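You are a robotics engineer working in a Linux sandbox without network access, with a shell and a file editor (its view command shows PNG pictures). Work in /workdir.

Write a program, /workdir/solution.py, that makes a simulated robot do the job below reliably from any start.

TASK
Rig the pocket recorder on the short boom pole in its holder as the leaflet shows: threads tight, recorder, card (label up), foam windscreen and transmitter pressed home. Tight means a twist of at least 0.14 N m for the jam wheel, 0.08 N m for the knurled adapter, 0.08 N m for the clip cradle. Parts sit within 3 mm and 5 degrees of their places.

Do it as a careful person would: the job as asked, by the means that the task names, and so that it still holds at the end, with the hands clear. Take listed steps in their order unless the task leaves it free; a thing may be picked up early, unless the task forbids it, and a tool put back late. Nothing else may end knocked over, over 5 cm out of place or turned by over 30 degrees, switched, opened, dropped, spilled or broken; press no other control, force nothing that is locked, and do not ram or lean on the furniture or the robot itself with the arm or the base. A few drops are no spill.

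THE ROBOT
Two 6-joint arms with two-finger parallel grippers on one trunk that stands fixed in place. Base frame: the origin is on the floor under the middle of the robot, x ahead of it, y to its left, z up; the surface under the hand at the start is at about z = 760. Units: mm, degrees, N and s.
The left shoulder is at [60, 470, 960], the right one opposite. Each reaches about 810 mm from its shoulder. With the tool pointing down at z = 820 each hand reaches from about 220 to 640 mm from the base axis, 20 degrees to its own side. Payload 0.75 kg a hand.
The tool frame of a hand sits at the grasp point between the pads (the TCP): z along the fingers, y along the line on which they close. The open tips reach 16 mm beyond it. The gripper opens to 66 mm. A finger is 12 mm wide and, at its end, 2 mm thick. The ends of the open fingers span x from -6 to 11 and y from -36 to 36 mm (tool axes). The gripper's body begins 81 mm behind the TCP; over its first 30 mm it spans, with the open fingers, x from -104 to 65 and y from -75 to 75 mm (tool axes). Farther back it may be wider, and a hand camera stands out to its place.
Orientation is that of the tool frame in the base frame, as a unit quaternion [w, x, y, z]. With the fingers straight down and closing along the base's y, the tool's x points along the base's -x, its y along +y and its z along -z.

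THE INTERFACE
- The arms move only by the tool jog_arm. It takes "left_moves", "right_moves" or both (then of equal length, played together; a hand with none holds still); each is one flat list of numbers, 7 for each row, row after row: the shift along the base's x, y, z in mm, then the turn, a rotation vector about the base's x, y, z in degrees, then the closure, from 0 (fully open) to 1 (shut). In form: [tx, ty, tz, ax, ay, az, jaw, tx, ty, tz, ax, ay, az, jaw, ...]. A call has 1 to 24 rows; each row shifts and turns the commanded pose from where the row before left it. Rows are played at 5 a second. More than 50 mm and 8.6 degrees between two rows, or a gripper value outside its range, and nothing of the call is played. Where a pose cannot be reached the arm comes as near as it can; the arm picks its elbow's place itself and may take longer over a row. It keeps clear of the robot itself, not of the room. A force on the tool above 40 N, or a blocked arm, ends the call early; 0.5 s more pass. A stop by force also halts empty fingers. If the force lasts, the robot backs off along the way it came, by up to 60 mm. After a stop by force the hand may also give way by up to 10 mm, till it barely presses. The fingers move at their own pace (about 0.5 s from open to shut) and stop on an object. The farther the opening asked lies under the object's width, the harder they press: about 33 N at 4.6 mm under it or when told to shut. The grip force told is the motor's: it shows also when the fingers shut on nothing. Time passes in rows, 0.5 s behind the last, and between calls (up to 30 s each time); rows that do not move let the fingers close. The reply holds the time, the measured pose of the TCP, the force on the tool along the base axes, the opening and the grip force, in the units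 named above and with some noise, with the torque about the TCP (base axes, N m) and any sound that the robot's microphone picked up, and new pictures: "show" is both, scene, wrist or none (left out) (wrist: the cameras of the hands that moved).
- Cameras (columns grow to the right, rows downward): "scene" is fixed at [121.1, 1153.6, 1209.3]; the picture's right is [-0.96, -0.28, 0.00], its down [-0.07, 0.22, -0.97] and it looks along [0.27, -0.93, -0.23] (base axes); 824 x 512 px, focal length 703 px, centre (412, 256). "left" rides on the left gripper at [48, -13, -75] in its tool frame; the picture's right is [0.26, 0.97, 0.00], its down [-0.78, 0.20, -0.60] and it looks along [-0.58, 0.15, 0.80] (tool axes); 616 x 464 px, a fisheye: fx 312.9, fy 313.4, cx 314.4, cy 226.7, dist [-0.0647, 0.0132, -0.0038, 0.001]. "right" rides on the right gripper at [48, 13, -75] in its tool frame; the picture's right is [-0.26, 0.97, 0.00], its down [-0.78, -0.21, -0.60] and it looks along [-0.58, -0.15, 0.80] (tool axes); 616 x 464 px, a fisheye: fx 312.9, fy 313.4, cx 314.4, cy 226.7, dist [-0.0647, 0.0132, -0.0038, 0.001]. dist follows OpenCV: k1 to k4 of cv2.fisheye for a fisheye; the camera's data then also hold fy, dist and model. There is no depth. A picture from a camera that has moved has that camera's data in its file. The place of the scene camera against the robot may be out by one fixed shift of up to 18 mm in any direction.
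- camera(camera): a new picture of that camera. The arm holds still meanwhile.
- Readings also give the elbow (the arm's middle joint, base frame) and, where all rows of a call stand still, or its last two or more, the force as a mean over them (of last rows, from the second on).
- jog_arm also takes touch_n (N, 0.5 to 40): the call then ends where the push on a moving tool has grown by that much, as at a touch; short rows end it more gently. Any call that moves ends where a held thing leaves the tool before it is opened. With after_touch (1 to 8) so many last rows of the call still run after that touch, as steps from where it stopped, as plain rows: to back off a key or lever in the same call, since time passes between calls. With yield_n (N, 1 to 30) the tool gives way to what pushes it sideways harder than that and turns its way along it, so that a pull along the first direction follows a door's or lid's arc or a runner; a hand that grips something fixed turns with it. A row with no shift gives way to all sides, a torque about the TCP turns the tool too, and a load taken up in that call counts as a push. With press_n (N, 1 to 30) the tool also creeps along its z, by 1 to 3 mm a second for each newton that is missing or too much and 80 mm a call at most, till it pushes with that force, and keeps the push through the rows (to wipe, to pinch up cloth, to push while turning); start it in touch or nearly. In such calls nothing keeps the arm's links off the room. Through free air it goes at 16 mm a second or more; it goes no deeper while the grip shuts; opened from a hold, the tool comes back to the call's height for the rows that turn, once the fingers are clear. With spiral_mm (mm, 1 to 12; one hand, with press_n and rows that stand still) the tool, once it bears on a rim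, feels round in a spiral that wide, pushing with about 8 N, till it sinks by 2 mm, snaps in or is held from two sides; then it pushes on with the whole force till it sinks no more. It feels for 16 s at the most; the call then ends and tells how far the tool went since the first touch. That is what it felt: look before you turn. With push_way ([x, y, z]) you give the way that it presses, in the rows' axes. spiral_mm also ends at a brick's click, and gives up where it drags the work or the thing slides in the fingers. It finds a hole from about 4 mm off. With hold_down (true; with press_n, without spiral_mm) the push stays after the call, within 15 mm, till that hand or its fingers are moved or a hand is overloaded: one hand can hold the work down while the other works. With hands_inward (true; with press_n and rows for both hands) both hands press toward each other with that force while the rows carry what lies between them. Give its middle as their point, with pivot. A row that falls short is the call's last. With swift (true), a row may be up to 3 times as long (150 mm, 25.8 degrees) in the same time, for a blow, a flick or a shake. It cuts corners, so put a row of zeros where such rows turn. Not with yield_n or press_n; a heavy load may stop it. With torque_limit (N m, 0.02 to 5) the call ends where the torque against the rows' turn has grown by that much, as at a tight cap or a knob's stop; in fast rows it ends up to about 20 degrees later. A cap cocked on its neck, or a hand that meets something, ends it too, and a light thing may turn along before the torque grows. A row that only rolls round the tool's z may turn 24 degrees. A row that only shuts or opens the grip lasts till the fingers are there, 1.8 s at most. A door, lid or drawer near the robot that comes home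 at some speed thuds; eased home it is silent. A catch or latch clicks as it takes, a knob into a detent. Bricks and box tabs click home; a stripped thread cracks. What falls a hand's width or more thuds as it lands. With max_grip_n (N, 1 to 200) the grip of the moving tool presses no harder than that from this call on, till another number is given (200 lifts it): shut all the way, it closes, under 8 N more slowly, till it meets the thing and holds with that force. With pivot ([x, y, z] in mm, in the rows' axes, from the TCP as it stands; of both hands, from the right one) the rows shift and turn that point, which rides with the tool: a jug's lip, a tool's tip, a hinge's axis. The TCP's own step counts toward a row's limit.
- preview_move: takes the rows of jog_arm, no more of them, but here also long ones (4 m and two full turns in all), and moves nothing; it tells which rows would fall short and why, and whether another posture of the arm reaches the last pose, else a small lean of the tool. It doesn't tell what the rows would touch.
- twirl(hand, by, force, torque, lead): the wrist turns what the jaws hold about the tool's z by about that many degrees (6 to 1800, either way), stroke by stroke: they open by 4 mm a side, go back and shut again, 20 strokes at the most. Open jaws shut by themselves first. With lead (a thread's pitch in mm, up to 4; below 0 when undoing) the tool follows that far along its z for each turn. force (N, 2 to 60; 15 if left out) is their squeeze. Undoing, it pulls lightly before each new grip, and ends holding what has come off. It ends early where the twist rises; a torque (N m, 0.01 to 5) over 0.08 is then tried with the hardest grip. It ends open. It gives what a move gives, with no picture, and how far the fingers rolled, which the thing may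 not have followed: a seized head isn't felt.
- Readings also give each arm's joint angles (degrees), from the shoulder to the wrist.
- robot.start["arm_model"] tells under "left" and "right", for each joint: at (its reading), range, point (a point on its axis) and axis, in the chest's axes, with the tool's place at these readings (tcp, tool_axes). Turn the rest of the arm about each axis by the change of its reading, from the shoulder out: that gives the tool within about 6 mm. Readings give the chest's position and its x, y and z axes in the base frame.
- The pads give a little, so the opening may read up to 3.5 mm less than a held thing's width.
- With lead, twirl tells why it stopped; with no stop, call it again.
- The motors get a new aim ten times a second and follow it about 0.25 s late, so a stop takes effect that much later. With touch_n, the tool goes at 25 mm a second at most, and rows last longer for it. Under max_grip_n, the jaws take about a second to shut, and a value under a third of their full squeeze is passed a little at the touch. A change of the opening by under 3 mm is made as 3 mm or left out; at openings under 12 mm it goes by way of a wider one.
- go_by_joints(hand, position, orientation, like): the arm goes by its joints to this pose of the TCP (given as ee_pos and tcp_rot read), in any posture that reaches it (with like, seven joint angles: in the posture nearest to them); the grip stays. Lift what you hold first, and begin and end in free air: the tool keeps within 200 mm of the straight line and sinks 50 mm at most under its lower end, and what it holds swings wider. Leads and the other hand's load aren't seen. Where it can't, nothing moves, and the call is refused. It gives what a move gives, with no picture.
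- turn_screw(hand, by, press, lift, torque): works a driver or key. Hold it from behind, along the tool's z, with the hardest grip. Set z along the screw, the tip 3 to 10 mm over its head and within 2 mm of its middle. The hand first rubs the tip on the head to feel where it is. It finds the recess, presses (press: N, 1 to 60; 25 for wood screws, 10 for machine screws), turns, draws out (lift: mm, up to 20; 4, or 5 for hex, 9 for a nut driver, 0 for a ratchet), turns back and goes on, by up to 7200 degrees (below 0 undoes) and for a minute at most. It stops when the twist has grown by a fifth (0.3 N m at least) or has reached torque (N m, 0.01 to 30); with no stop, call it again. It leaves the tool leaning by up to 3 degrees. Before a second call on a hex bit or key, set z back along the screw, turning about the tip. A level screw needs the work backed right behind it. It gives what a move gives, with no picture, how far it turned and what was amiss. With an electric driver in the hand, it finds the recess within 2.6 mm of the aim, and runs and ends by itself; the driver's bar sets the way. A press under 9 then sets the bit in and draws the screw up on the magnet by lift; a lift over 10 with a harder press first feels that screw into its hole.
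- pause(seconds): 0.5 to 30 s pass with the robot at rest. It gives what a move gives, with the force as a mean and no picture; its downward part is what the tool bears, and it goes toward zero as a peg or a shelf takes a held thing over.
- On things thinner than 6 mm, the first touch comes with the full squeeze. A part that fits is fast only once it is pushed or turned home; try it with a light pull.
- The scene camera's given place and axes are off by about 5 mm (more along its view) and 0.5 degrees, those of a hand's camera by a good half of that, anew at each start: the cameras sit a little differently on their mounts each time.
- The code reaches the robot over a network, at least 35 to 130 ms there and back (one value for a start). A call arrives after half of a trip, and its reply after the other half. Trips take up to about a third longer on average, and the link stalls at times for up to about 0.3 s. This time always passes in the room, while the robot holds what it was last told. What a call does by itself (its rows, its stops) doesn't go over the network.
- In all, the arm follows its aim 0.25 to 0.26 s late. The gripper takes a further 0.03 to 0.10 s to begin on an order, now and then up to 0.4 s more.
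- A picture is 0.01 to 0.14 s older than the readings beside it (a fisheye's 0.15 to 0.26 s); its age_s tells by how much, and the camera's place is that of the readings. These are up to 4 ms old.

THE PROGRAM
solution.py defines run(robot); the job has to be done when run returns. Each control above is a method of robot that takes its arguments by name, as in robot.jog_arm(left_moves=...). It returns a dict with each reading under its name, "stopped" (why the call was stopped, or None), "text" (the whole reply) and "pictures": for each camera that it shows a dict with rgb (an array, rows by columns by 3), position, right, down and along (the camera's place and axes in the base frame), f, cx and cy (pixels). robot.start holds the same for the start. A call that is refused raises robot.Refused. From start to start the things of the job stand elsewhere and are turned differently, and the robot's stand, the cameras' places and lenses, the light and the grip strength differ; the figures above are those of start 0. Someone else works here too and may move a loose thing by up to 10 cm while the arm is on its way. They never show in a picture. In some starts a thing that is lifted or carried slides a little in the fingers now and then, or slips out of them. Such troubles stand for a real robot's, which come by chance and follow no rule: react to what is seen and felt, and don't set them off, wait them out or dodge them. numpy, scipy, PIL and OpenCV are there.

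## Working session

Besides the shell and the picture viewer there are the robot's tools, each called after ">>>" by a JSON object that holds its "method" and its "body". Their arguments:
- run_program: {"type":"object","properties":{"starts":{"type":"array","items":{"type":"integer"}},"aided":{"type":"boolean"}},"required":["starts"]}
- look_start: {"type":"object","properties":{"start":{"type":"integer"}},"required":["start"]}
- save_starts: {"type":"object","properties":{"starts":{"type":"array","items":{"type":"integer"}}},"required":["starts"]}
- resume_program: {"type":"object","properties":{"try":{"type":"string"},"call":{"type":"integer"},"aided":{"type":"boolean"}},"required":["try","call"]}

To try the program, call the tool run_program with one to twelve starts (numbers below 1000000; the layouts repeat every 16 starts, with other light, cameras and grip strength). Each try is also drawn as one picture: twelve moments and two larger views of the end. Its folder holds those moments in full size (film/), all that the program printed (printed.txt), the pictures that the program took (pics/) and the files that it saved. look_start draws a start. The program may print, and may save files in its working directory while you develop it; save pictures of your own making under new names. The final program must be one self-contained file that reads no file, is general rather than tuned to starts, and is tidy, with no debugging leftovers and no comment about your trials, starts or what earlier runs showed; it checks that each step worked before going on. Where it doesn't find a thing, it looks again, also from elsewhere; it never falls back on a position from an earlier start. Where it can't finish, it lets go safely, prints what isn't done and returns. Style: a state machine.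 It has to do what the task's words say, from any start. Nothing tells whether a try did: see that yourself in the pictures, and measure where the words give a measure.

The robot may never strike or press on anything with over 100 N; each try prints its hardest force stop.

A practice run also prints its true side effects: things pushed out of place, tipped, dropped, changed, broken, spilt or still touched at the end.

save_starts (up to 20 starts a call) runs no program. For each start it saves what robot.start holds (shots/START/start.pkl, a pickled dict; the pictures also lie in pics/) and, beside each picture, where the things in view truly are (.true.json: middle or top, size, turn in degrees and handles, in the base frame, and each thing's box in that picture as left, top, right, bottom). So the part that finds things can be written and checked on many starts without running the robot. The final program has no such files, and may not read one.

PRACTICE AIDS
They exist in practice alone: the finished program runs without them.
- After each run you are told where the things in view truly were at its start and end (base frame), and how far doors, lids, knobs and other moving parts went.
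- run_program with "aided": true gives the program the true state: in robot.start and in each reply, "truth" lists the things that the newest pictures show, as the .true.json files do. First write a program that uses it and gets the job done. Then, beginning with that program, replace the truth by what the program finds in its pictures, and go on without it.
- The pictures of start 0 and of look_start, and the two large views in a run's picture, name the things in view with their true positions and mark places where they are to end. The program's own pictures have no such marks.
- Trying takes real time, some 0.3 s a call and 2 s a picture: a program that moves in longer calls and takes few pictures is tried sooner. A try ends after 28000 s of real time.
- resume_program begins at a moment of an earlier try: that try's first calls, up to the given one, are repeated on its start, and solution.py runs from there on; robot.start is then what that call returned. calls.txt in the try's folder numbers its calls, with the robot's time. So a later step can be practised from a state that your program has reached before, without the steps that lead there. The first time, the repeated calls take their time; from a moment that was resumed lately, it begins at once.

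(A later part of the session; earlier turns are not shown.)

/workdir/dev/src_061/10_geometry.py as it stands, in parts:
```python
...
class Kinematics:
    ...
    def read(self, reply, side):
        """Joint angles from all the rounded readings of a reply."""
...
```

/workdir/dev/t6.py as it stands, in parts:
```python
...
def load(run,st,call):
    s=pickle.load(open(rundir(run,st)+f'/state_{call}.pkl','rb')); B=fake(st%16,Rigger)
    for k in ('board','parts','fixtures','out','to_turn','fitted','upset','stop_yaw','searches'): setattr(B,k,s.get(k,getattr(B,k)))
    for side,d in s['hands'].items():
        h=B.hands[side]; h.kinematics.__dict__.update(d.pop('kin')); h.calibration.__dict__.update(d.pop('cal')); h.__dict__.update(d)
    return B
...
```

```bash
cd /workdir; cat src/55_hand.py
```

```text
# ----------------------------------------------------------------------------------------------------------------------
# One arm with its gripper and camera
# ----------------------------------------------------------------------------------------------------------------------
OPEN = 66.0


def sag(q):
    """How far the command must lie from a posture to hold it against gravity."""
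    upper, fore, _ = gravity_levers(q)
    none = np.zeros_like(upper)
    return np.stack([none, -0.95 * upper - 0.58 * fore, -0.55 * fore, none, none, none], axis=-1)


def row_between(first, second):
    return np.r_[second[:3, 3] - first[:3, 3], turn_of(second[:3, :3] @ first[:3, :3].T)]


def tolerances(way, across, along, angle):
    """The matrix that scales an error (shift and turn) by what may be missed across a way, along it and in angle."""
    metric = np.eye(6) / angle
    metric[:3, :3] = np.outer(way, way) / along + (np.eye(3) - np.outer(way, way)) / across
    return metric


class Hand:
    """Friction gives each joint a dead band round its command; every move takes that band up ahead of the joint."""
    PLAY = np.array([0.25, 0.65, 0.52, 0.23, 0.12, 0.28])
    STIFFNESS = np.array([1.2, 3.0, 4.5, 1.8, 1.6, 1.0])
    JUMPINESS, MOST_STRAIN = 0.2, 6.6

    def __init__(self, robot, side):
        self.robot, self.side = robot, side
        self.kinematics = Kinematics(robot.start["arm_model"][side], robot.start["chest position"])
        self.calibration = Calibration(self.kinematics, side, np.zeros(3))
        self.sounds = ""
        self.read(robot.start)
        self.aim = self.q + sag(self.q)
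        self.jaw = OPEN
        self.squeeze = self.told_squeeze = 200.0
        self.gain = ROOM_GAIN
        self.load, self.width = None, 0.0
        self.seat = self.meant_seat = self.taken_from = np.eye(4)

    def read(self, reply):
        self.angles, self.q = reply[self.side + "_joint angles"], self.kinematics.read(reply, self.side)
        self.gap = reply[self.side + "_finger_gap"]
        self.pinch = reply[self.side + "_finger_force"]
        self.force = np.array(reply[self.side + "_ft_force"])
        self.moment = np.array(reply[self.side + "_moment"])
        self.stopped, self.text = reply.get("stopped"), reply.get("text", "")
        self.sounds += self.text.partition("heard:")[2].partition("\n")[0]

    @property
    def tool(self):
        return self.calibration.tool(self.q)

    @property
    def part(self):
        return self.tool @ self.seat

    @property
    def twist(self):
        """The torque against a clockwise turn about the vertical, with the friction of the last joint."""
        return (self.moment @ self.tool[:3, 2]) / self.tool[2, 2]

    def joints(self, frames):
        """Readings for tool frames near the present posture, with what the latest picture showed."""
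        return self.calibration.joints(inverse(self.calibration.remainder(self.q)) @ frames)

    def send(self, aims, jaw):
        """Play commanded postures, one to a row (more where a row would be too long). True if all were played."""
        steps, last = [], self.aim
        for aim in aims:
            row = row_between(*self.kinematics.forward(np.array([last, aim])))
            count = int(max(norm(row[:3]) / 44.0, norm(row[3:]) / 8.0, np.abs(aim - last).max() / 14.0)) + 1
            steps += [last + (aim - last) * (k + 1) / count for k in range(count)]
            last = aim
        for first in range(0, len(steps), 24):
            part = steps[first:first + 24]
            frames = self.kinematics.forward(np.array([self.aim] + part))
            rows = [np.r_[row_between(a, b), np.clip(1.0 - jaw / OPEN, 0.0, 1.0)] for a, b in zip(frames, frames[1:])]
            order = {self.side + "_moves": np.ravel(rows).tolist()}
            if self.squeeze != self.told_squeeze:
                order["max_grip_n"] = self.squeeze
            try:
                self.read(self.robot.jog_arm(**order))
            except self.robot.Refused as refusal:
                raise Trouble("a move was refused: %s" % refusal)
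            self.aim, self.jaw, self.told_squeeze = part[-1], jaw, self.squeeze
            cut_short = self.stopped or "as far as the arm can" in self.text
            if cut_short:
                self.hold_here()
            if self.load and not self.holds(self.load, self.width):
                raise Lost("the %s slipped out of the fingers" % self.load)
            if cut_short:
                return False
        return True

    def hold_here(self):
        """A call that was cut short leaves the command unknown: set it so that the arm stays where it is."""
        self.aim = self.q + sag(self.q)
        frame = self.kinematics.forward(self.aim)
        x, y, z, w = Rotation.from_matrix(frame[:3, :3]).as_quat().tolist()
        try:
            self.robot.go_by_joints(hand=self.side, position=frame[:3, 3].tolist(), orientation=[w, x, y, z],
                                    like=self.angles)
        except self.robot.Refused:
            self.aim = self.q + 0.5 * sag(self.q)

    def holds(self, name, width):
        """Whether the opening of the shut fingers is that for a part of this width."""
        return (0.38 * width if name == "foam" else max(0.4, width - 6.0)) < self.gap < width + 3.5

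    def strain(self, point, forces):
        """How far the command must run ahead of the joints for a point of the tool to push with these forces."""
        slope = jacobian(lambda q: apply(self.calibration.tool(q), point), self.q)[1]
        return np.degrees(np.asarray(forces, float) @ slope / 1000.0) / self.STIFFNESS

    def strongest(self, point, way):
        """The hardest push along a way at which the arm does not yet count as blocked."""
        return self.MOST_STRAIN / np.abs(self.strain(point, way)).max()

    def follow(self, path, jaw=None, free=True, rest=0, strain=0.0):
        """Pass through postures, one to a row. In `free` air the outcome corrects what is known of the command."""
        jaw = self.jaw if jaw is None else jaw
        path = np.vstack([self.q, path])
        strain = np.broadcast_to(strain, path[1:].shape)
        ways, anchor, way = [], self.q, np.zeros(6)
        for q in path[1:]:
            moving = np.abs(q - anchor) > 0.1
            way, anchor = np.where(moving, np.sign(q - anchor), way), np.where(moving, q, anchor)
            ways.append(way)
        aims = list(path[1:] + sag(path[1:]) + np.array(ways) * self.PLAY + strain)
        aims = [self.q + sag(self.q) + 0.7 * ways[0] * self.PLAY + strain[0]] + aims + aims[-1:] * rest
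        done = self.send(aims, jaw)
        if done and free:
            offset = self.aim - self.q - sag(self.q)
            went = way * (self.q - path[0]) > 0.15
            lash = np.where(went | (np.ptp(path, axis=0) > 2.0), way * self.PLAY, np.clip(offset, -self.PLAY, self.PLAY))
            self.aim = self.aim + 0.7 * (lash - offset)
        return done

    def line(self, goal, step=10.0, angle=4.0):
        """Postures along the straight way of the tool to a frame."""
        start = self.tool
        change = step_to(start, goal)
        count = int(max(norm(change[:3]) / step, norm(change[3:]) / angle)) + 1
        return self.joints(np.array([nudged(start, change * (k + 1) / count) for k in range(count)]))

    def slide(self, goal, step=10.0, **options):
        path = self.line(goal, step)
        if self.kinematics.slack(path).min() < -8.0:
            raise Trouble("out of reach")
        return self.follow(path, **options)

    def miss(self, goal, point):
        return small_steps(self.tool @ pose(point), goal @ pose(point))

    def steering(self, point, metric, errors):
        """Joint steps that undo errors of a point of the tool. The large joints jerk, so few of them are used."""
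        here = self.tool @ pose(point)
        slope = metric @ jacobian(lambda q: small_steps(here, self.calibration.tool(q) @ pose(point)), self.q)[1]
        errors, choices = np.atleast_2d(errors) @ metric, []
        for used in corners((0, 1), (0, 1), (0, 1)):
            part = slope * np.r_[used, 1, 1, 1]
            steps = errors @ part @ np.linalg.inv(part.T @ part + 0.05 * np.eye(6))
            jerks = (norm(part.T[:3]) ** 2).sum() * self.JUMPINESS ** 2 / 2
            choices.append((np.mean(norm(errors - steps @ part.T) ** 2) + jerks, steps))
        return min(choices, key=lambda choice: choice[0])[1]

    def settle(self, goal, point=np.zeros(3), way=EZ, across=0.8, along=1.5, angle=1.5, tries=6):
        """Bring a point of the tool to its place within the tolerances across and along a way."""
        metric = tolerances(way, across, along, angle)
        for _ in range(tries):
            error = self.miss(goal, point)
            if norm(metric @ error) < 1.2:
                return True
            if not self.follow(self.q + self.steering(point, metric, error), rest=1):
                return False
        return norm(metric @ self.miss(goal, point)) < 2.0

    def plunge(self, goal, point, way, circles=(), force=0.0):
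        """Press a point of the tool along a way toward its place, then rub round it in circles of these radii."""
        error = self.miss(goal, point)
        side = unit(np.cross(way, EX if abs(way[0]) < 0.8 else EY))
        rubs = [np.r_[radius * turn(way * angle) @ side, 0, 0, 0] for radius in circles for angle in range(0, 360, 45)]
        errors = np.array([0.5 * error, error] + [error + rub for rub in rubs] + [error] * bool(rubs))
        return self.follow(self.q + self.steering(point, tolerances(way, 0.4, 1.5, 2.0), errors), free=False, rest=1,
                           strain=self.strain(point, force * way))

    def push(self, goal, point, way, force, lead=1.5):
        """Push a point of the tool along the line that leads to its place, with about that force."""
        ahead = self.miss(goal, point)[:3] @ way
        target = self.joints(shifted(goal, (lead - ahead) * way))
        self.follow([target], free=False, rest=2, strain=self.strain(point, force * way))
        return self.miss(goal, point)[:3] @ way

    def relax(self):
        """Stop pushing on whatever the tool touches."""
        self.follow([self.q], free=False)

    def wait(self, rows=1):
        return self.send([self.aim] * rows, self.jaw)

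    def grip(self, jaw, squeeze=200.0):
        """Work the fingers and wait until they stand."""
        self.jaw = jaw
        if jaw < self.gap:
            self.squeeze = squeeze
        for _ in range(4):
            before = self.gap
            self.wait(2)
            pressing = jaw < self.gap and self.pinch > 0.7 * min(squeeze, 22.0)
            if pressing or abs(self.gap - jaw) < 1.5 or abs(self.gap - before) < 0.4:
                break
        self.squeeze = squeeze

    def look(self, cells=0):
        """A picture with the camera's true pose: from the grid where it shows, else from the joints."""
        self.wait(2)
        picture = Picture(self.robot.camera(camera=self.side)["pictures"][self.side])
        picture.frame = self.tool @ self.calibration.mount
        picture.fingers = picture.hidden = paint(picture, finger_pieces(self.gap), self.tool, 14 if cells else 3)
        if self.load:
            picture.hidden = picture.hidden | paint(picture, SHAPES[self.load], self.tool @ self.seat, 8)
        self.gain = picture.balance(self.gain, 0.25 if cells else 0.11)
        grid = GridFit(picture, picture.frame)
        if grid.solve(cells):
            doubt = 1.0 + 2.0 * (len(self.calibration.sightings) < 6)
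            away = small_steps(picture.frame, grid.frame)
            if cells or (norm(away[:3]) < 5.0 * doubt and norm(away[3:]) < 1.5 * doubt):
                self.calibration.add_sighting(self.q, grid.frame, grid.information)
                picture.frame, picture.located = self.tool @ self.calibration.mount, True
                if grid.support > 400:
                    picture.frame = grid.frame
        picture.hidden = picture.fingers
        picture.tool = picture.frame @ inverse(self.calibration.mount)
        return picture

    def find_fingers(self, picture):
        """Learn from the edges of the open fingers how the camera sits on the tool."""
        masked, picture.hidden = picture.hidden, np.zeros_like(picture.hidden)
        camera = inverse(self.calibration.mount)
        fingers = [Piece(apply(camera, piece.points), "dark") for piece in finger_pieces(self.gap)[:2]]
        fit = Fit([picture], fingers, picture.frame, loose(4.0, 0.5), (24, 16, 10, 6, 4, 3, 2, 2))
        picture.hidden = masked
        if fit.quality > 0.3:
            mount = inverse(fit.frame @ camera) @ picture.frame
            axes = np.kron(np.eye(2), mount[:3, :3])
            self.calibration.add_seat(mount, axes @ np.linalg.inv(fit.spread) @ axes.T)
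        return fit
```

```bash
cd /workdir; for n in 594 601 605 608 614; do python3 -c "
import json;d=json.load(open('runs/063_start215/pics/${n}_right.json'));print($n,d['position'],d['along'],d['right'])"; done; for d in runs/05[6-9]_* runs/06[0-2]_*; do [ -f $d/notes.txt ] || continue; python3 - $d <<'E'
import sys,re
d=sys.argv[1]
L=open(d+'/notes.txt').read().split('\n')
on=False;out=[]
for l in L:
    if l.startswith('CHECKPOINT'):
        on='start the cradle' in l
    m=re.match(r'(pulled|turned|seated) c (\d+) part \[(.*?)\] tilt (\S+) yaw (\S+) F \[(.*?)\]',l.strip())
    if on and m:
        if m[1]=='seated' and out and out[-1][0]=='s': out.pop()
        out.append('%s%.1f/%.0f'%(m[1][0],float(m[3].split()[2]),float(m[6].split()[2])))
print(d[5:], ' '.join(out))
E
done
```

```text
594 [467.5, -112.8, 973.2] [0.2302, 0.9314, -0.282] [-0.9401, 0.2876, 0.1827]
601 [467.1, -108.3, 959.5] [0.2262, 0.9279, -0.2966] [-0.9407, 0.2871, 0.1807]
605 [467.1, -107.9, 960.1] [0.2238, 0.9275, -0.2997] [-0.9406, 0.2861, 0.1829]
608 [467.6, -107.4, 959.5] [0.2284, 0.9267, -0.2985] [-0.9385, 0.2911, 0.1857]
614 [456.6, -105.5, 959.5] [0.3793, 0.8839, -0.2736] [-0.878, 0.4372, 0.1951]
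056_start87 s117.3/10 t117.4/6 p118.2/-7
056_start88 s117.6/5 t117.2/6 p117.3/-7
056_start89 s116.8/11 t116.9/6 p117.0/-10
056_start90 s116.7/10 t117.1/2 p124.9/-1 s116.5/8 t116.7/10 p117.0/-7
056_start91 s117.4/6 t117.4/2 p117.9/-10
056_start92 s115.8/7 t115.5/4 p116.1/-9
056_start93 s117.0/11 t117.0/8 p117.4/-9
056_start94 s118.6/5 t117.9/4 p123.7/-3 s118.2/7 t117.7/6 p118.3/-6
056_start95 s116.3/6 t116.2/5 p116.3/-11
056_start96 s117.6/7 t118.0/4 p118.2/-10
056_start97 s116.8/8 t117.0/3 p117.5/-8
056_start98 s117.8/4 t117.7/3 p124.0/-2 s117.8/6 t117.5/5 p119.5/-3 p123.5/-3 s118.0/5 t117.7/3 p123.4/-4 s117.8/4 t117.7/8 p119.6/-1 p121.9/-4 s118.0/6 t117.7/4 p122.9/-3 s118.2/5 t117.9/5 p118.1/-10
057_start100 s117.5/6 t117.3/5 p121.6/-3 s117.3/8 t117.1/3 p123.4/-3 s117.6/6 t117.2/4 p122.3/-3 s117.7/5 t117.4/3 p123.8/-4 s117.0/9 t117.1/6 p117.0/-5
057_start101 s117.1/5 t117.1/5 p117.6/-4 p117.7/-8
057_start102 s117.3/3 t117.3/6 p117.3/-11
057_start103 
057_start104 s119.0/7 t118.8/5 p119.5/-14
057_start105 s116.6/10 t116.4/7 p116.8/-12
057_start106 s117.1/6 t117.1/5 p117.3/-10
057_start107 s117.5/10 t117.4/8 p118.0/-6
057_start108 s116.7/3 t116.8/4 p116.0/-7
057_start109 s118.2/6 t117.9/4 p119.0/-9
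057_start110 s118.1/7 t117.8/6 p118.4/-9
057_start99 s117.0/9 t117.1/6 p116.8/-8
058_start111 s117.7/4 t117.2/3 p118.0/-8
058_start112 s117.7/6 t117.7/5 p120.7/-4 p128.0/-2 s117.5/8 t117.7/5 p118.2/-6
058_start113 s118.5/7 t118.4/3 p119.2/-10
058_start114 s117.7/8 t117.8/5 p120.2/-3 p127.7/-1 s118.0/5 t117.9/5 p120.3/-4 p129.2/-2 s118.2/7 t118.0/5 p120.0/-3 p124.1/-3 s117.3/6 t117.5/6 p118.0/-7
058_start115 s117.3/6 t116.9/6 p117.2/-8
058_start116 s118.9/9 t118.4/6 p124.8/-2 s118.6/7 t118.6/6 p121.9/-3 s118.6/2 t118.3/5 p118.7/-9
058_start117 s118.0/4 t117.6/6 p120.8/-2 s117.9/3 t117.4/5 p120.4/-3 p125.7/-3 s117.5/7 t117.3/7 p121.2/-3 p130.7/-1 s117.3/7 t117.1/4 p122.7/-1 s117.2/4 t117.2/4 p117.7/-6
058_start118 s117.0/6 t116.9/8 p117.0/-9
058_start119 s117.6/7 t117.5/5 p118.2/-8
058_start120 s117.4/10 t117.4/0 p117.9/-8
058_start121 s116.3/12 t116.4/6 p116.6/-10
058_start122 s117.0/9 t116.9/4 p123.8/-2 s116.6/8 t116.8/9 p116.9/-8
060_start123 s117.3/11 t117.1/7 p117.4/-10
060_start124 s117.6/4 t117.4/4 p118.0/-11
060_start125 s118.2/9 t118.1/4 p119.1/-10
060_start126 s118.7/6 t118.0/5 p123.2/-2 s118.3/4 t117.8/6 p123.3/-3 s118.6/6 t117.8/5 p120.7/-4 p127.2/-4 s120.1/3 t119.6/4 p122.5/-4 p130.2/-3 s118.0/6 t117.9/6 p118.2/-5
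060_start127 
060_start128 s117.5/5 t117.1/6 p117.8/-8
060_start129 s117.0/8 t117.4/5 p117.6/-11
060_start130 s117.9/5 t117.8/6 p118.3/-8
060_start131 s117.2/6 t117.1/6 p117.2/-6
060_start132 s117.0/9 t117.0/5 p117.3/-14
060_start204 s116.3/8 t115.8/8 p116.1/-4 p116.2/-14
060_start207 s116.7/7 t116.6/7 p116.6/-6
061_start125 
062_start127 s116.5/13 t116.2/7 p116.5/-12
062_start133 s117.3/6 t117.2/5 p117.8/-7
062_start134 s118.5/8 t118.7/6 p119.1/-5
062_start135 s118.5/4 t118.4/4 p123.5/-3 s117.9/5 t118.2/6 p118.7/-7
062_start136 s119.0/4 t118.8/7 p119.6/-9
062_start137 s116.2/9 t116.2/5 p116.8/-5
062_start138 s116.4/10 t116.4/7 p116.9/-4 p116.9/-11
062_start139 s117.6/10 t117.6/8 p117.6/-10
062_start140 s116.2/6 t115.9/3 p116.3/-8
062_start141 s116.6/3 t116.4/3 p117.2/-7
062_start142 s118.3/6 t117.9/7 p118.4/-10
062_start143 s116.8/9 t116.6/6 p116.5/-6
```

```bash
cd /workdir; cat src/70_handling.py
```

```text
# ----------------------------------------------------------------------------------------------------------------------
# Taking parts, and setting them down where another grip is needed
# ----------------------------------------------------------------------------------------------------------------------
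PAD, TIP = 4.0, 15.5
CAMERA_PLACE = (48.0, 0.0, -75.0)
FINGER_ENDS = corners((-0.8, 8.8), (-1.8, 1.8), (14.8,))
# How far a part may shift and turn in the fingers before it has to be taken anew.
SLIDES = {"card": (np.inf, np.inf), "foam": (10.0, 20.0)}
# Where a fallen part can be pinched, along which of its axes, and how wide it is there.
PINCH_POINTS = {"wheel": [((0, 0, 7.5), 0, 47.0)], "adapter": [],
                "cradle": [((0, -30, 27), 0, 58.4), ((0, 0, 9.7), 2, 19.5)],
                "recorder": [((0, 8, 15), 0, 52.0), ((0, 8, 15.1), 2, 30.2)],
                "card": [((0, 0, z), 0, 24.0) for z in (16, 9, 26)] + [((x, 0, 16), 2, 32.0) for x in (0, -6)],
                "foam": [((0, 0, 24), 0, 58.0), ((0, 0, 24), 1, 42.6)],
                "transmitter": [((0, 0, 31), 0, 20.0), ((0, 0, 31), 1, 16.2)]}
# A part gets from one side to another by way of standing on its end.
ON_END = {"cradle": [EY], "recorder": [EY], "foam": [EZ], "transmitter": [-EZ]}
# A card that lies flat is laid on the recorder with its end sticking out, to be taken by its faces.
SHELF = pose((3.0, 27.5, 31.5), np.column_stack([EY, EZ, EX]))


def pinches(point, turns, bite):
    """Tool frames with the pads at a point and the finger tips `bite` mm beyond it."""
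    pad = np.stack(np.broadcast_arrays(PAD, 0.0, TIP - np.asarray(bite, float)), axis=-1)
    return pose(point - (turns @ pad[..., None])[..., 0], turns)


def ring_grips(turns, low, high):
    """Grips round an upright cylinder between two heights, with the finger tips just over the lower one."""
    upright, sideways = np.abs(turns[..., 2, 2]), np.abs(turns[..., 2, 0])
    height = np.minimum(high - 2.0, low + 1.2 + 5.0 * upright + 5.0 * sideways)
    bite = np.maximum((height - low - 1.2 - 5.0 * sideways) / upright, 1.5)
    return pinches(np.multiply.outer(height, EZ), turns, bite)


def grips(name):
    """The ways to hold a part, as tool frames in the part's axes, and how much each is worse than the best."""
    def family(azimuths, leans):
        azimuth, lean, spin = corners(azimuths, leans, (0.0, 180.0)).T
        return tool_turns(azimuth, lean, spin), np.abs(lean)

    if name == "wheel":
        turns, lean = family(np.arange(0, 360, 15), np.arange(0, 50, 8))
        return ring_grips(turns, 0.0, WHEEL_HEIGHT), lean / 45.0
    if name == "adapter":
        turns, lean = map(np.concatenate, zip(family(np.arange(0, 360, 30), (0, 10, 20, 30, 40)),
                                              family((-90, 90), np.r_[44:60:3, 60:140:10])))
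        return pinches(9.0 * EZ, turns, 6.0), np.maximum(lean / 60.0, (lean - 45.0) / 8.0)
    if name == "cradle":
        turns, lean = family((90, -90), np.arange(0, 62, 4))
        return pinches((0.0, -22.0, 27.0), turns, 5.0), lean / 45.0
    if name == "recorder":
        turns, lean = family((90, -90), np.arange(0, 50, 4))
        return pinches((0.0, -3.0, 18.0), turns, 8.0), lean / 45.0
    if name == "card":
        turns, lean = family((0, 180), np.arange(0, 50, 4))
        return pinches(np.multiply.outer(29.0 + 3.0 * np.sin(np.radians(lean)), EZ), turns, 3.0), lean / 40.0
    turns, lean = family((-90, 90), np.arange(36, 140, 4))
    if name == "foam":
        return pinches((0.0, 0.0, 28.0), turns, 7.0), np.abs(lean - 75.0) / 60.0
    tools = pinches((0.0, 0.0, 36.0), turns, 3.0)
    plug_hidden = np.clip((10.0 - apply(tools, [CAMERA_PLACE])[:, 0, 2]) / 25.0, 0.0, None)
    return tools, np.abs(lean - 70.0) / 60.0 + plug_hidden


def turning_grips(name):
    """More ways to hold a part that has fallen, good only for laying it down anew: (tool frames, width) for each."""
    families = []
    for point, axis, width in PINCH_POINTS[name]:
        sense, angle, _ = corners((1, -1), np.arange(0, 360, 6), (0,)).T
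        turns = np.roll(np.eye(3), axis - 1, axis=0) @ about(2, 90.0 - 90.0 * sense) @ about(1, angle)
        if name == "card":
            turns = turns[np.abs(turns[:, 1, 2]) > 0.7]
        families.append((pinches(point, turns, -2.0 - 4.0 * np.abs(turns[:, 1, 0]) if name == "card" else 4.0), width))
    return families


def jaw_for(width):
    return min(OPEN, width + 16.0)


class Handler(Bench):
    def __init__(self, robot):
        super().__init__(robot)
        self.holds, self.slides, self.doubts = {}, dict.fromkeys(WIDTHS, 0), dict.fromkeys(WIDTHS, 0)

    def ease(self, hand, tools, jaw, boxes):
        """How comfortably a hand passes through rows of tool frames (... x steps x 4 x 4): -inf if it cannot."""
        q = hand.calibration.joints(tools)
        slack = hand.kinematics.slack(q).min(axis=-1)
        good = (slack > 3.0) & (np.abs(np.diff(q, axis=-2)).max(axis=(-1, -2)) < 60.0)
        ease = np.full(slack.shape, -np.inf)
        if good.any():
            balls = hand_balls(jaw)
            balls[:, 3] += np.clip((TIP - balls[:, 2] - 10.0) / 12.0, 0.0, 6.0)
            room = room_for(tools[good], balls, boxes).min(axis=-1) - 1.5
            floor = room_for(tools[good], balls, FLOORS).min(axis=-1)
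            elbow, wrist = q[good][..., 2].min(axis=-1) - hand.kinematics.crank, q[good][..., 4].min(axis=-1)
            comfort = (np.minimum(slack[good] / 12.0, 1.5) + np.minimum(room / 6.0, 1.0) + np.minimum(wrist / 40.0, 0.7)
                       - np.maximum(0.0, 45.0 - elbow) / 15.0)
            ease[good] = np.where((room > 0.0) & (floor > 0.0), comfort, -np.inf)
        return ease

    def ease_of_taking(self, hand, name, frames, tools, width):
        """The same for taking a part from each of some places (or leaving it there) by each of some grips.
        The fingers come from above and close as level as the part lies; only the card's faces may be taken flat."""
        at = frames[:, None] @ tools
        askew = norm(frames[:, 2, :3] - nearest_up(name, frames))[:, None]
        usable = ((np.abs(at[..., 2, 1]) < 0.1 + askew) & (at[..., 2, 2] < -0.2)) | (width == WIDTHS["card"])
        at, ease = at[usable], np.full(usable.shape, -np.inf)
        steps = np.stack([at @ pose((0.0, 0.0, -50.0)), at, shifted(at, (0.0, 0.0, 35.0))], axis=1)
        boxes = self.boxes(name, "recorder" if name == "card" else name)
        ease[usable] = self.ease(hand, steps, jaw_for(width), boxes) - (1.0 + at[:, 2, 2])
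        return ease

    def free_places(self, name, lying):
        """Frames in which a part that was `lying` so could be left, and how much each is worse than the best."""
        ups, places, costs = UPS[name][:1 + (name == "adapter")] * (name != "card"), [], []
        if name in self.upset and name not in ("wheel", "adapter"):
            ups = np.unique(ups + ON_END.get(name, []) + [nearest_up(name, lying)], axis=0)
        for up in ups:
            frames = resting(name, up, self.random.uniform(-1.0, 1.0, (1200, 2)) * BOARD_HALF,
                             self.random.uniform(-180.0, 180.0, 1200))
            points = apply(frames, inner_points(name))
            room = np.minimum(clearance(points, 0.0, self.boxes(name)),
                              20.0 + (BOARD_HALF - np.abs(points[..., :2])).min(axis=(1, 2)))
            best = np.argsort(-np.minimum(room, 30.0), kind="stable")[:200]
            places += list(frames[best[room[best] > min(24.0, room.max() - 8.0)]])
            costs += [1.0 * (norm(up - np.array(UPS[name])).min() > 0.1)] * (len(places) - len(costs))
        if name == "card":
            shelves = [swung(SHELF, apply(SHELF, middle_of(name)), yaw * EZ) for yaw in (0.0, 8.0, -8.0)]
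            places += list(self.parts["recorder"] @ np.array(shelves + [flipped(name, shelf, EZ) for shelf in shelves]))
            costs += [0.0, 0.5, 0.5] * 2
        return np.array(places), np.array(costs)

    def plan(self, name, ways, without=()):
        """How to get a part along one of several ways (frames x steps): (hand, grip, width, way, None) if one grip
        will do, else (hand, grip, width, None, place) for the first of the places where it has to be set down.
        None if no grip reaches the part."""
        (tools, cost), width, here = grips(name), WIDTHS[name], self.parts[name][None]
        boxes, at_goal, best = self.boxes(name, *without), {}, (-np.inf, None)
        for hand in self.hands.values():
            ease = self.ease(hand, ways[None] @ tools[:, None, None], width + 8.0, boxes) - cost[:, None]
            total, at_goal[hand] = ease + self.ease_of_taking(hand, name, here, tools, width).T, ease.max(axis=1)
            grip, way = np.unravel_index(total.argmax(), total.shape)
            if total[grip, way] > best[0]:
                best = (total[grip, way], (hand, tools[grip], width, ways[way], None))
        if best[0] > 3.5 or (name == "card" and best[1]):
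            return best[1]
        places, costs = self.free_places(name, here[0])
        families = [(tools, width)] + turning_grips(name) * (name in self.upset)
        tables = [(hand, *family, self.ease_of_taking(hand, name, np.concatenate([here, places]), *family))
                  for family in families for hand in self.hands.values()]
        worth = np.max([(ease[1:] + at_goal[hand]).max(axis=1) for hand, _, _, ease in tables[:2]], axis=0)
        for _ in range(4):
            for hand, tools, width, ease in tables:
                leaving = (worth - costs - 1.8)[:, None] + 0.25 * (ease[1:] - 3.0)
                total = leaving.max(axis=0) + 0.25 * (ease - 3.0)
                worth, grip = np.maximum(worth, total[1:].max(axis=1)), total[0].argmax()
                if total[0, grip] > best[0]:
                    best = (total[0, grip], (hand, tools[grip], width, None, places[leaving[:, grip].argmax()]))
        return best[1]

    def move_neighbour(self, name):
        """Set aside a loose part that lies close to this one. False if there is none that can be taken."""
        points = apply(self.parts[name], outer_points(name))
        gaps = {other: clearance(points, 0.0, boxes_at(frame, BOUNDS[other])) for other, frame in self.parts.items()
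                if other in WIDTHS and other not in (name, "card") and frame[2, 3] < STUD_SHOULDER - 10.0}
        for other in sorted((other for other in gaps if gaps[other] < 25.0), key=gaps.get):
            self.find(other)
            (places, costs), (tools, _), best = self.free_places(other, self.parts[other]), grips(other), (-np.inf,)
            for hand in self.hands.values():
                ease = self.ease_of_taking(hand, other, np.concatenate([[self.parts[other]], places]), tools, WIDTHS[other])
                total = ease[0] + ease[1:] - costs[:, None]
                place, grip = np.unravel_index(total.argmax(), total.shape)
                best = max(best, (total.max(), hand, tools[grip], places[place]), key=lambda option: option[0])
            if np.isfinite(best[0]):
                note('aside', other, best[0], best[3][:3, 3])
                self.lift(best[1], other, best[2], WIDTHS[other])
                self.set_down(best[1], best[3])
                return True
        return False

    def shove(self, name):
        """Push a part toward more room with the tips of the shut fingers."""
        points, ways = apply(self.parts[name], outer_points(name)), about(2, np.arange(0.0, 360.0, 15.0))[:, :, 0]
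        moved = points + np.array([0.0, 15.0, 30.0, 45.0])[:, None, None] * ways[:, None, None]
        room = np.minimum(clearance(moved, 0.0, self.boxes(name) + boxes_at(self.parts["holder"], OVERHANG)),
                          (BOARD_HALF - np.abs(moved[..., :2])).min(axis=(2, 3)))
        worth = np.minimum(room[:, -1] - room[:, 0], 40.0) / 10.0 + np.minimum(room.min(axis=1) - room[:, 0] + 1.0, 0.0)
        starts = points.mean(axis=0) + (((points - points.mean(axis=0)) @ ways.T).min(axis=0) - 12.0)[:, None] * ways
        starts[:, 2] = points[:, 2].min() + np.clip(0.3 * np.ptp(points[:, 2]), 0.5, 8.0)
        turns = tool_turns(*corners(np.arange(0, 360, 30), np.arange(0, 71, 10), np.arange(0, 360, 90)).T)
        tools, best = pinches(starts[:, None], turns, 0.0), (-np.inf, None, None, None)
        ends = np.array([shifted(frames, 57.0 * way) for frames, way in zip(tools, ways)])
        for hand in self.hands.values():
            score = (self.ease(hand, np.stack([tools @ pose((0.0, 0.0, -45.0)), tools], axis=2), 0.0, self.boxes())
                     + self.ease(hand, np.stack([tools, ends], axis=2), 0.0, self.boxes(name))) / 2.0
            score += worth[:, None] + self.random.normal(0.0, 0.3, (len(ways), 1))
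            index = np.unravel_index(score.argmax(), score.shape)
            best = max(best, (score[index], hand, tools[index], ways[index[0]]), key=lambda option: option[0])
        _, hand, start, way = best
        if hand is None:
            raise Trouble("no grip reaches the " + name)
        tip = np.array([PAD, 0.0, TIP])
        note('shove', name, hand.side, way, start[:3, 2], best[0])
        self.travel(hand, hand.calibration.joints(start @ pose((0.0, 0.0, -45.0))), 0.0)
        hand.look()
        hand.slide(start @ pose((0.0, 0.0, -4.0)), 6.0)
        hand.settle(start, tip, EZ, across=2.0, along=0.7)
        for length in np.linspace(12.0, 57.0, 6):
            hand.slide(shifted(start, length * way), 3.0, free=False)
            note('   shoved', hand.miss(shifted(start, length * way), tip))
            if hand.stopped or hand.miss(shifted(start, length * way), tip)[:3] @ way > 7.0:
                break
        self.parts[name] = shifted(self.parts[name], (length - 12.0) * way)
        self.upset.add(name)
        hand.slide(shifted(hand.tool, -5.0 * way), 4.0, free=False)
        self.withdraw(hand)
        hand.grip(OPEN)

    def inspect(self, hand, carried=False):
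        """Look how the load sits in the fingers; a large change is believed only if it fits clearly better.
        A load that has been `carried` may have slid far."""
        def fit_from(seat, shift, angle, reaches):
            return Fit([picture], pieces, picture.tool @ seat,
                       loose_in_world(seat, (shift, 0.5, shift), (angle / 3.5, angle, angle / 3.5), pad), reaches, covers)

        def support(seat):
            edges = Edges(picture, pieces, picture.tool @ seat, 8)
            return edges.strength.sum() / (edges.count + 30.0) if edges.count else 0.0

        def slid(seat, since):
            change = seat @ inverse(since)
            return norm(apply(change, pad) - pad), norm(turn_of(change[:3, :3]))

        def merit(fit):
            seat = inverse(picture.tool) @ fit.frame
            off_pads = abs(seat[1, 3] - before[1, 3]) * (name == "card")
            return fit.quality - np.dot(slid(seat, before), (0.002, 0.0015)) - 0.08 * off_pads

        def better(fit, seats, margin):
            other = max((fit_from(seat, 3.0, 6.0, (14, 9, 6, 4, 3, 2, 2)) for seat in seats), key=merit)
            note('   tight/wide', round(fit.quality, 2), round(other.quality, 2), round(other.seen, 2), step_to(fit.frame, other.frame))
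            return other if merit(other) > merit(fit) + margin and other.seen > 0.5 * fit.seen else fit

        picture, name, before, pad = hand.look(), hand.load, hand.seat, np.array([PAD, 0.0, 10.0])
        squash = max(0.0, 1.0 - (hand.gap + 1.4) / hand.width) * before[1, :3] ** 2
        pieces = held_pieces(name, squash, unit(apply(inverse(before), hand.calibration.mount[:3, 3]) - middle_of(name)))
        covers = self.covers("holder", "stud", "wheel", "adapter") if name in ("card", "transmitter") else ()
        fit = fit_from(before, 1.0, 2.2, (5, 3, 2, 2))
        fit = better(fit, [shifted(before, shift) for shift in 4.0 * np.array([0 * EX, EX, -EX, EZ, -EZ])],
                     {"adapter": 0.2, "card": 0.09}.get(name, 0.07))
        if carried and fit.quality < 0.55:
            angles = np.arange(-24, 25, 12) if name == "foam" else np.arange(-60, 61, 12)
            seats = [shifted(swung(before, pad, angle * EY), (x, 0.0, z))
                     for x, z, angle in corners(np.arange(-12, 13, 4), np.arange(-8, 17, 4), angles)]
            fit = better(fit, sorted(seats, key=support)[-12:], 0.09 + 0.04 * self.slides[name])
        note('inspect', name, step_to(before, inverse(picture.tool) @ fit.frame), round(fit.quality, 2), round(fit.seen, 2), hand.gap, off_truth(self, name, fit.frame))
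        if fit.quality > 0.25:
            hand.seat = inverse(picture.tool) @ fit.frame
        if carried and np.any(np.array(slid(hand.seat, hand.meant_seat)) > SLIDES.get(name, (6.0, 12.0))):
            self.slides[name] += 1
            raise Slid("the %s has slid in the fingers" % name)
        return picture

    def take(self, hand, name, grip, width):
        """Close the fingers on a part where a last picture shows it. A part that was doubted there, and then
        found again, may just show poorly."""
        self.travel(hand, hand.calibration.joints(self.parts[name] @ grip @ pose((0.0, 0.0, -50.0))), OPEN)
        if not self.refit(name, [hand.look()], least=max(0.2, 0.35 - 0.05 * self.doubts[name])):
            self.doubts[name] += 1
            raise Trouble("the %s is no longer where it was" % name)
        goal, pad = self.parts[name] @ grip, np.array([PAD, 0.0, TIP - 5.0])
        near = goal @ pose((0.0, 0.0, -22.0))
        hand.slide(near, jaw=jaw_for(width))
        hand.settle(near, pad, goal[:3, 1], across=3.0, along=1.2)
        hand.slide(goal, 5.0)
        hand.settle(goal, pad, EZ, across=1.6, along=1.0)
        note('take', name, hand.miss(goal, pad), hand.force)
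        if norm(hand.miss(goal, pad)[:3]) > 5.0:
            raise Trouble("the fingers did not get round the " + name)
        by_edges = name == "card" and width > WIDTHS[name]
        for _ in range(2 * by_edges):
            hand.plunge(shifted(goal, -4.5 * EZ), pad, -EZ, force=0.5)
        hand.grip(0.0, 6.0 if by_edges else 15.0 if name == "foam" else 200.0)
        if not hand.holds(name, width):
            raise Trouble("the fingers missed the " + name)
        hand.load, hand.width, hand.taken_from = name, width, self.parts.pop(name)
        hand.seat = inverse(hand.tool) @ hand.taken_from
        hand.seat[1, 3] = inverse(grip)[1, 3]
        hand.meant_seat = hand.seat if by_edges else inverse(grip)

    def lift(self, hand, name, grip, width):
        self.take(hand, name, grip, width)
        hand.slide(shifted(hand.tool, 35.0 * EZ), 7.0)
        self.inspect(hand, carried=True)

    def release(self, hand):
        name = hand.load
        hand.relax()
        self.parts[name], hand.load = squared_up(name, hand.part), None
        hand.grip(min(OPEN, hand.width + 12.0))
        self.withdraw(hand)

    def withdraw(self, hand, back=45.0):
        """Draw the open fingers back along themselves, or as near to that as the wrist allows."""
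        tool = hand.tool
        paths = [hand.line(shifted(tool, length * unit(rise * EZ - tool[:3, 2])))
                 for length in (back, 0.6 * back) for rise in (0.0, 0.6, 2.0)]
        slacks = np.array([hand.kinematics.slack(path).min() for path in paths])
        hand.follow(paths[np.argmax(np.minimum(slacks, 0.0))])

    def set_down(self, hand, place):
        def over(height):
            return shifted(place, height * EZ) @ inverse(hand.seat)

        self.travel(hand, hand.calibration.joints(over(25.0)))
        self.inspect(hand)
        hand.slide(over(7.0), 5.0)
        hand.settle(over(5.0), np.array([PAD, 0.0, TIP]), across=0.8, tries=3)
        hand.slide(over(-0.8), 3.0, free=False)
        self.release(hand)

    def fetch(self, name, ways, without=()):
        """Get a part into a hand that can take it along one of the ways. Gives that hand and way."""
        for hand in self.hands.values():
            if hand.load == name and name in self.holds:
                ease = self.ease(hand, ways @ inverse(hand.seat), WIDTHS[name] + 8.0, self.boxes(name, *without))
                return hand, ways[ease.argmax()]
        self.free_hands()
        self.holds.pop(name, None)
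        for _ in range(8):
            self.find(name)
            plan = self.plan(name, ways, without)
            if plan is None:
                if not self.move_neighbour(name):
                    self.shove(name)
                continue
            hand, grip, width, way, place = plan
            note('plan', name, hand.side, 'grip', grip[:3, 2], grip[:3, 0], width, 'relay' if way is None else 'direct', None if place is None else (place[:3, 3], place[2, :3]))
            self.lift(hand, name, grip, width)
            if way is not None:
                self.holds[name] = hand, grip
                return hand, way
            self.set_down(hand, place)
        raise Trouble("found no good grip on the " + name)

    def put_away(self, hand):
        """Set the load down close by, as near to its resting attitude as the hand can bring it, or where it was."""
        def lowest(frames):
            return apply(frames, solid_points(name))[..., 2].min(axis=1)

        name, best = hand.load, (-np.inf, None)
        free, costs = self.free_places(name, hand.taken_from)
        if hand.width == WIDTHS["card"]:
            tips = apply(inverse(self.parts["recorder"]) @ free @ inverse(hand.seat), FINGER_ENDS)[..., 0].min(axis=1)
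            free = shifted(free, np.clip(SLOT[0] + 2.0 - tips, 0.0, None)[:, None] * self.parts["recorder"][:3, 0])
        for angle in (0.0, 12.0, -12.0, 25.0, -25.0, 40.0, -40.0)[:1 if name == "card" else None]:
            places = free @ swung(np.eye(4), middle_of(name), angle * hand.seat[1, :3])
            places[:, 2, 3] += lowest(free) - lowest(places)
            ease = self.ease_of_taking(hand, name, places, inverse(hand.seat)[None], hand.width)[:, 0]
            score = ease - costs - 0.004 * norm(places[:, :3, 3] - hand.part[:3, 3]) - abs(angle) / 8.0
            best = max(best, (score.max(), places[score.argmax()]), key=lambda option: option[0])
        self.set_down(hand, shifted(hand.taken_from, 4.0 * EZ) if best[1] is None else best[1])

    def free_hands(self):
        for hand in self.hands.values():
            if hand.load:
                self.put_away(hand)

    def let_go(self, keep):
        """After trouble: set down what is held, unless it is to be kept, and bring the open hand into free air."""
        for side in list(self.out):
            hand = self.hands[side]
            try:
                if hand.load and hand.holds(hand.load, hand.width):
                    if keep:
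                        continue
                    self.put_away(hand)
            except Trouble as trouble:
                print("while setting down: %s" % trouble)
            if hand.load:
                self.parts[hand.load], hand.load = resting(hand.load, UPS[hand.load][0], hand.part[:2, 3], 0.0), None
            try:
                hand.relax()
                hand.grip(min(OPEN, hand.gap + 12.0))
                self.withdraw(hand)
                hand.grip(OPEN)
            except Trouble as trouble:
                print("while letting go: %s" % trouble)

    def clear_hands(self):
        for side in list(self.out):
            try:
                self.park(self.hands[side])
            except Trouble:
                self.withdraw(self.hands[side], 60.0)
```

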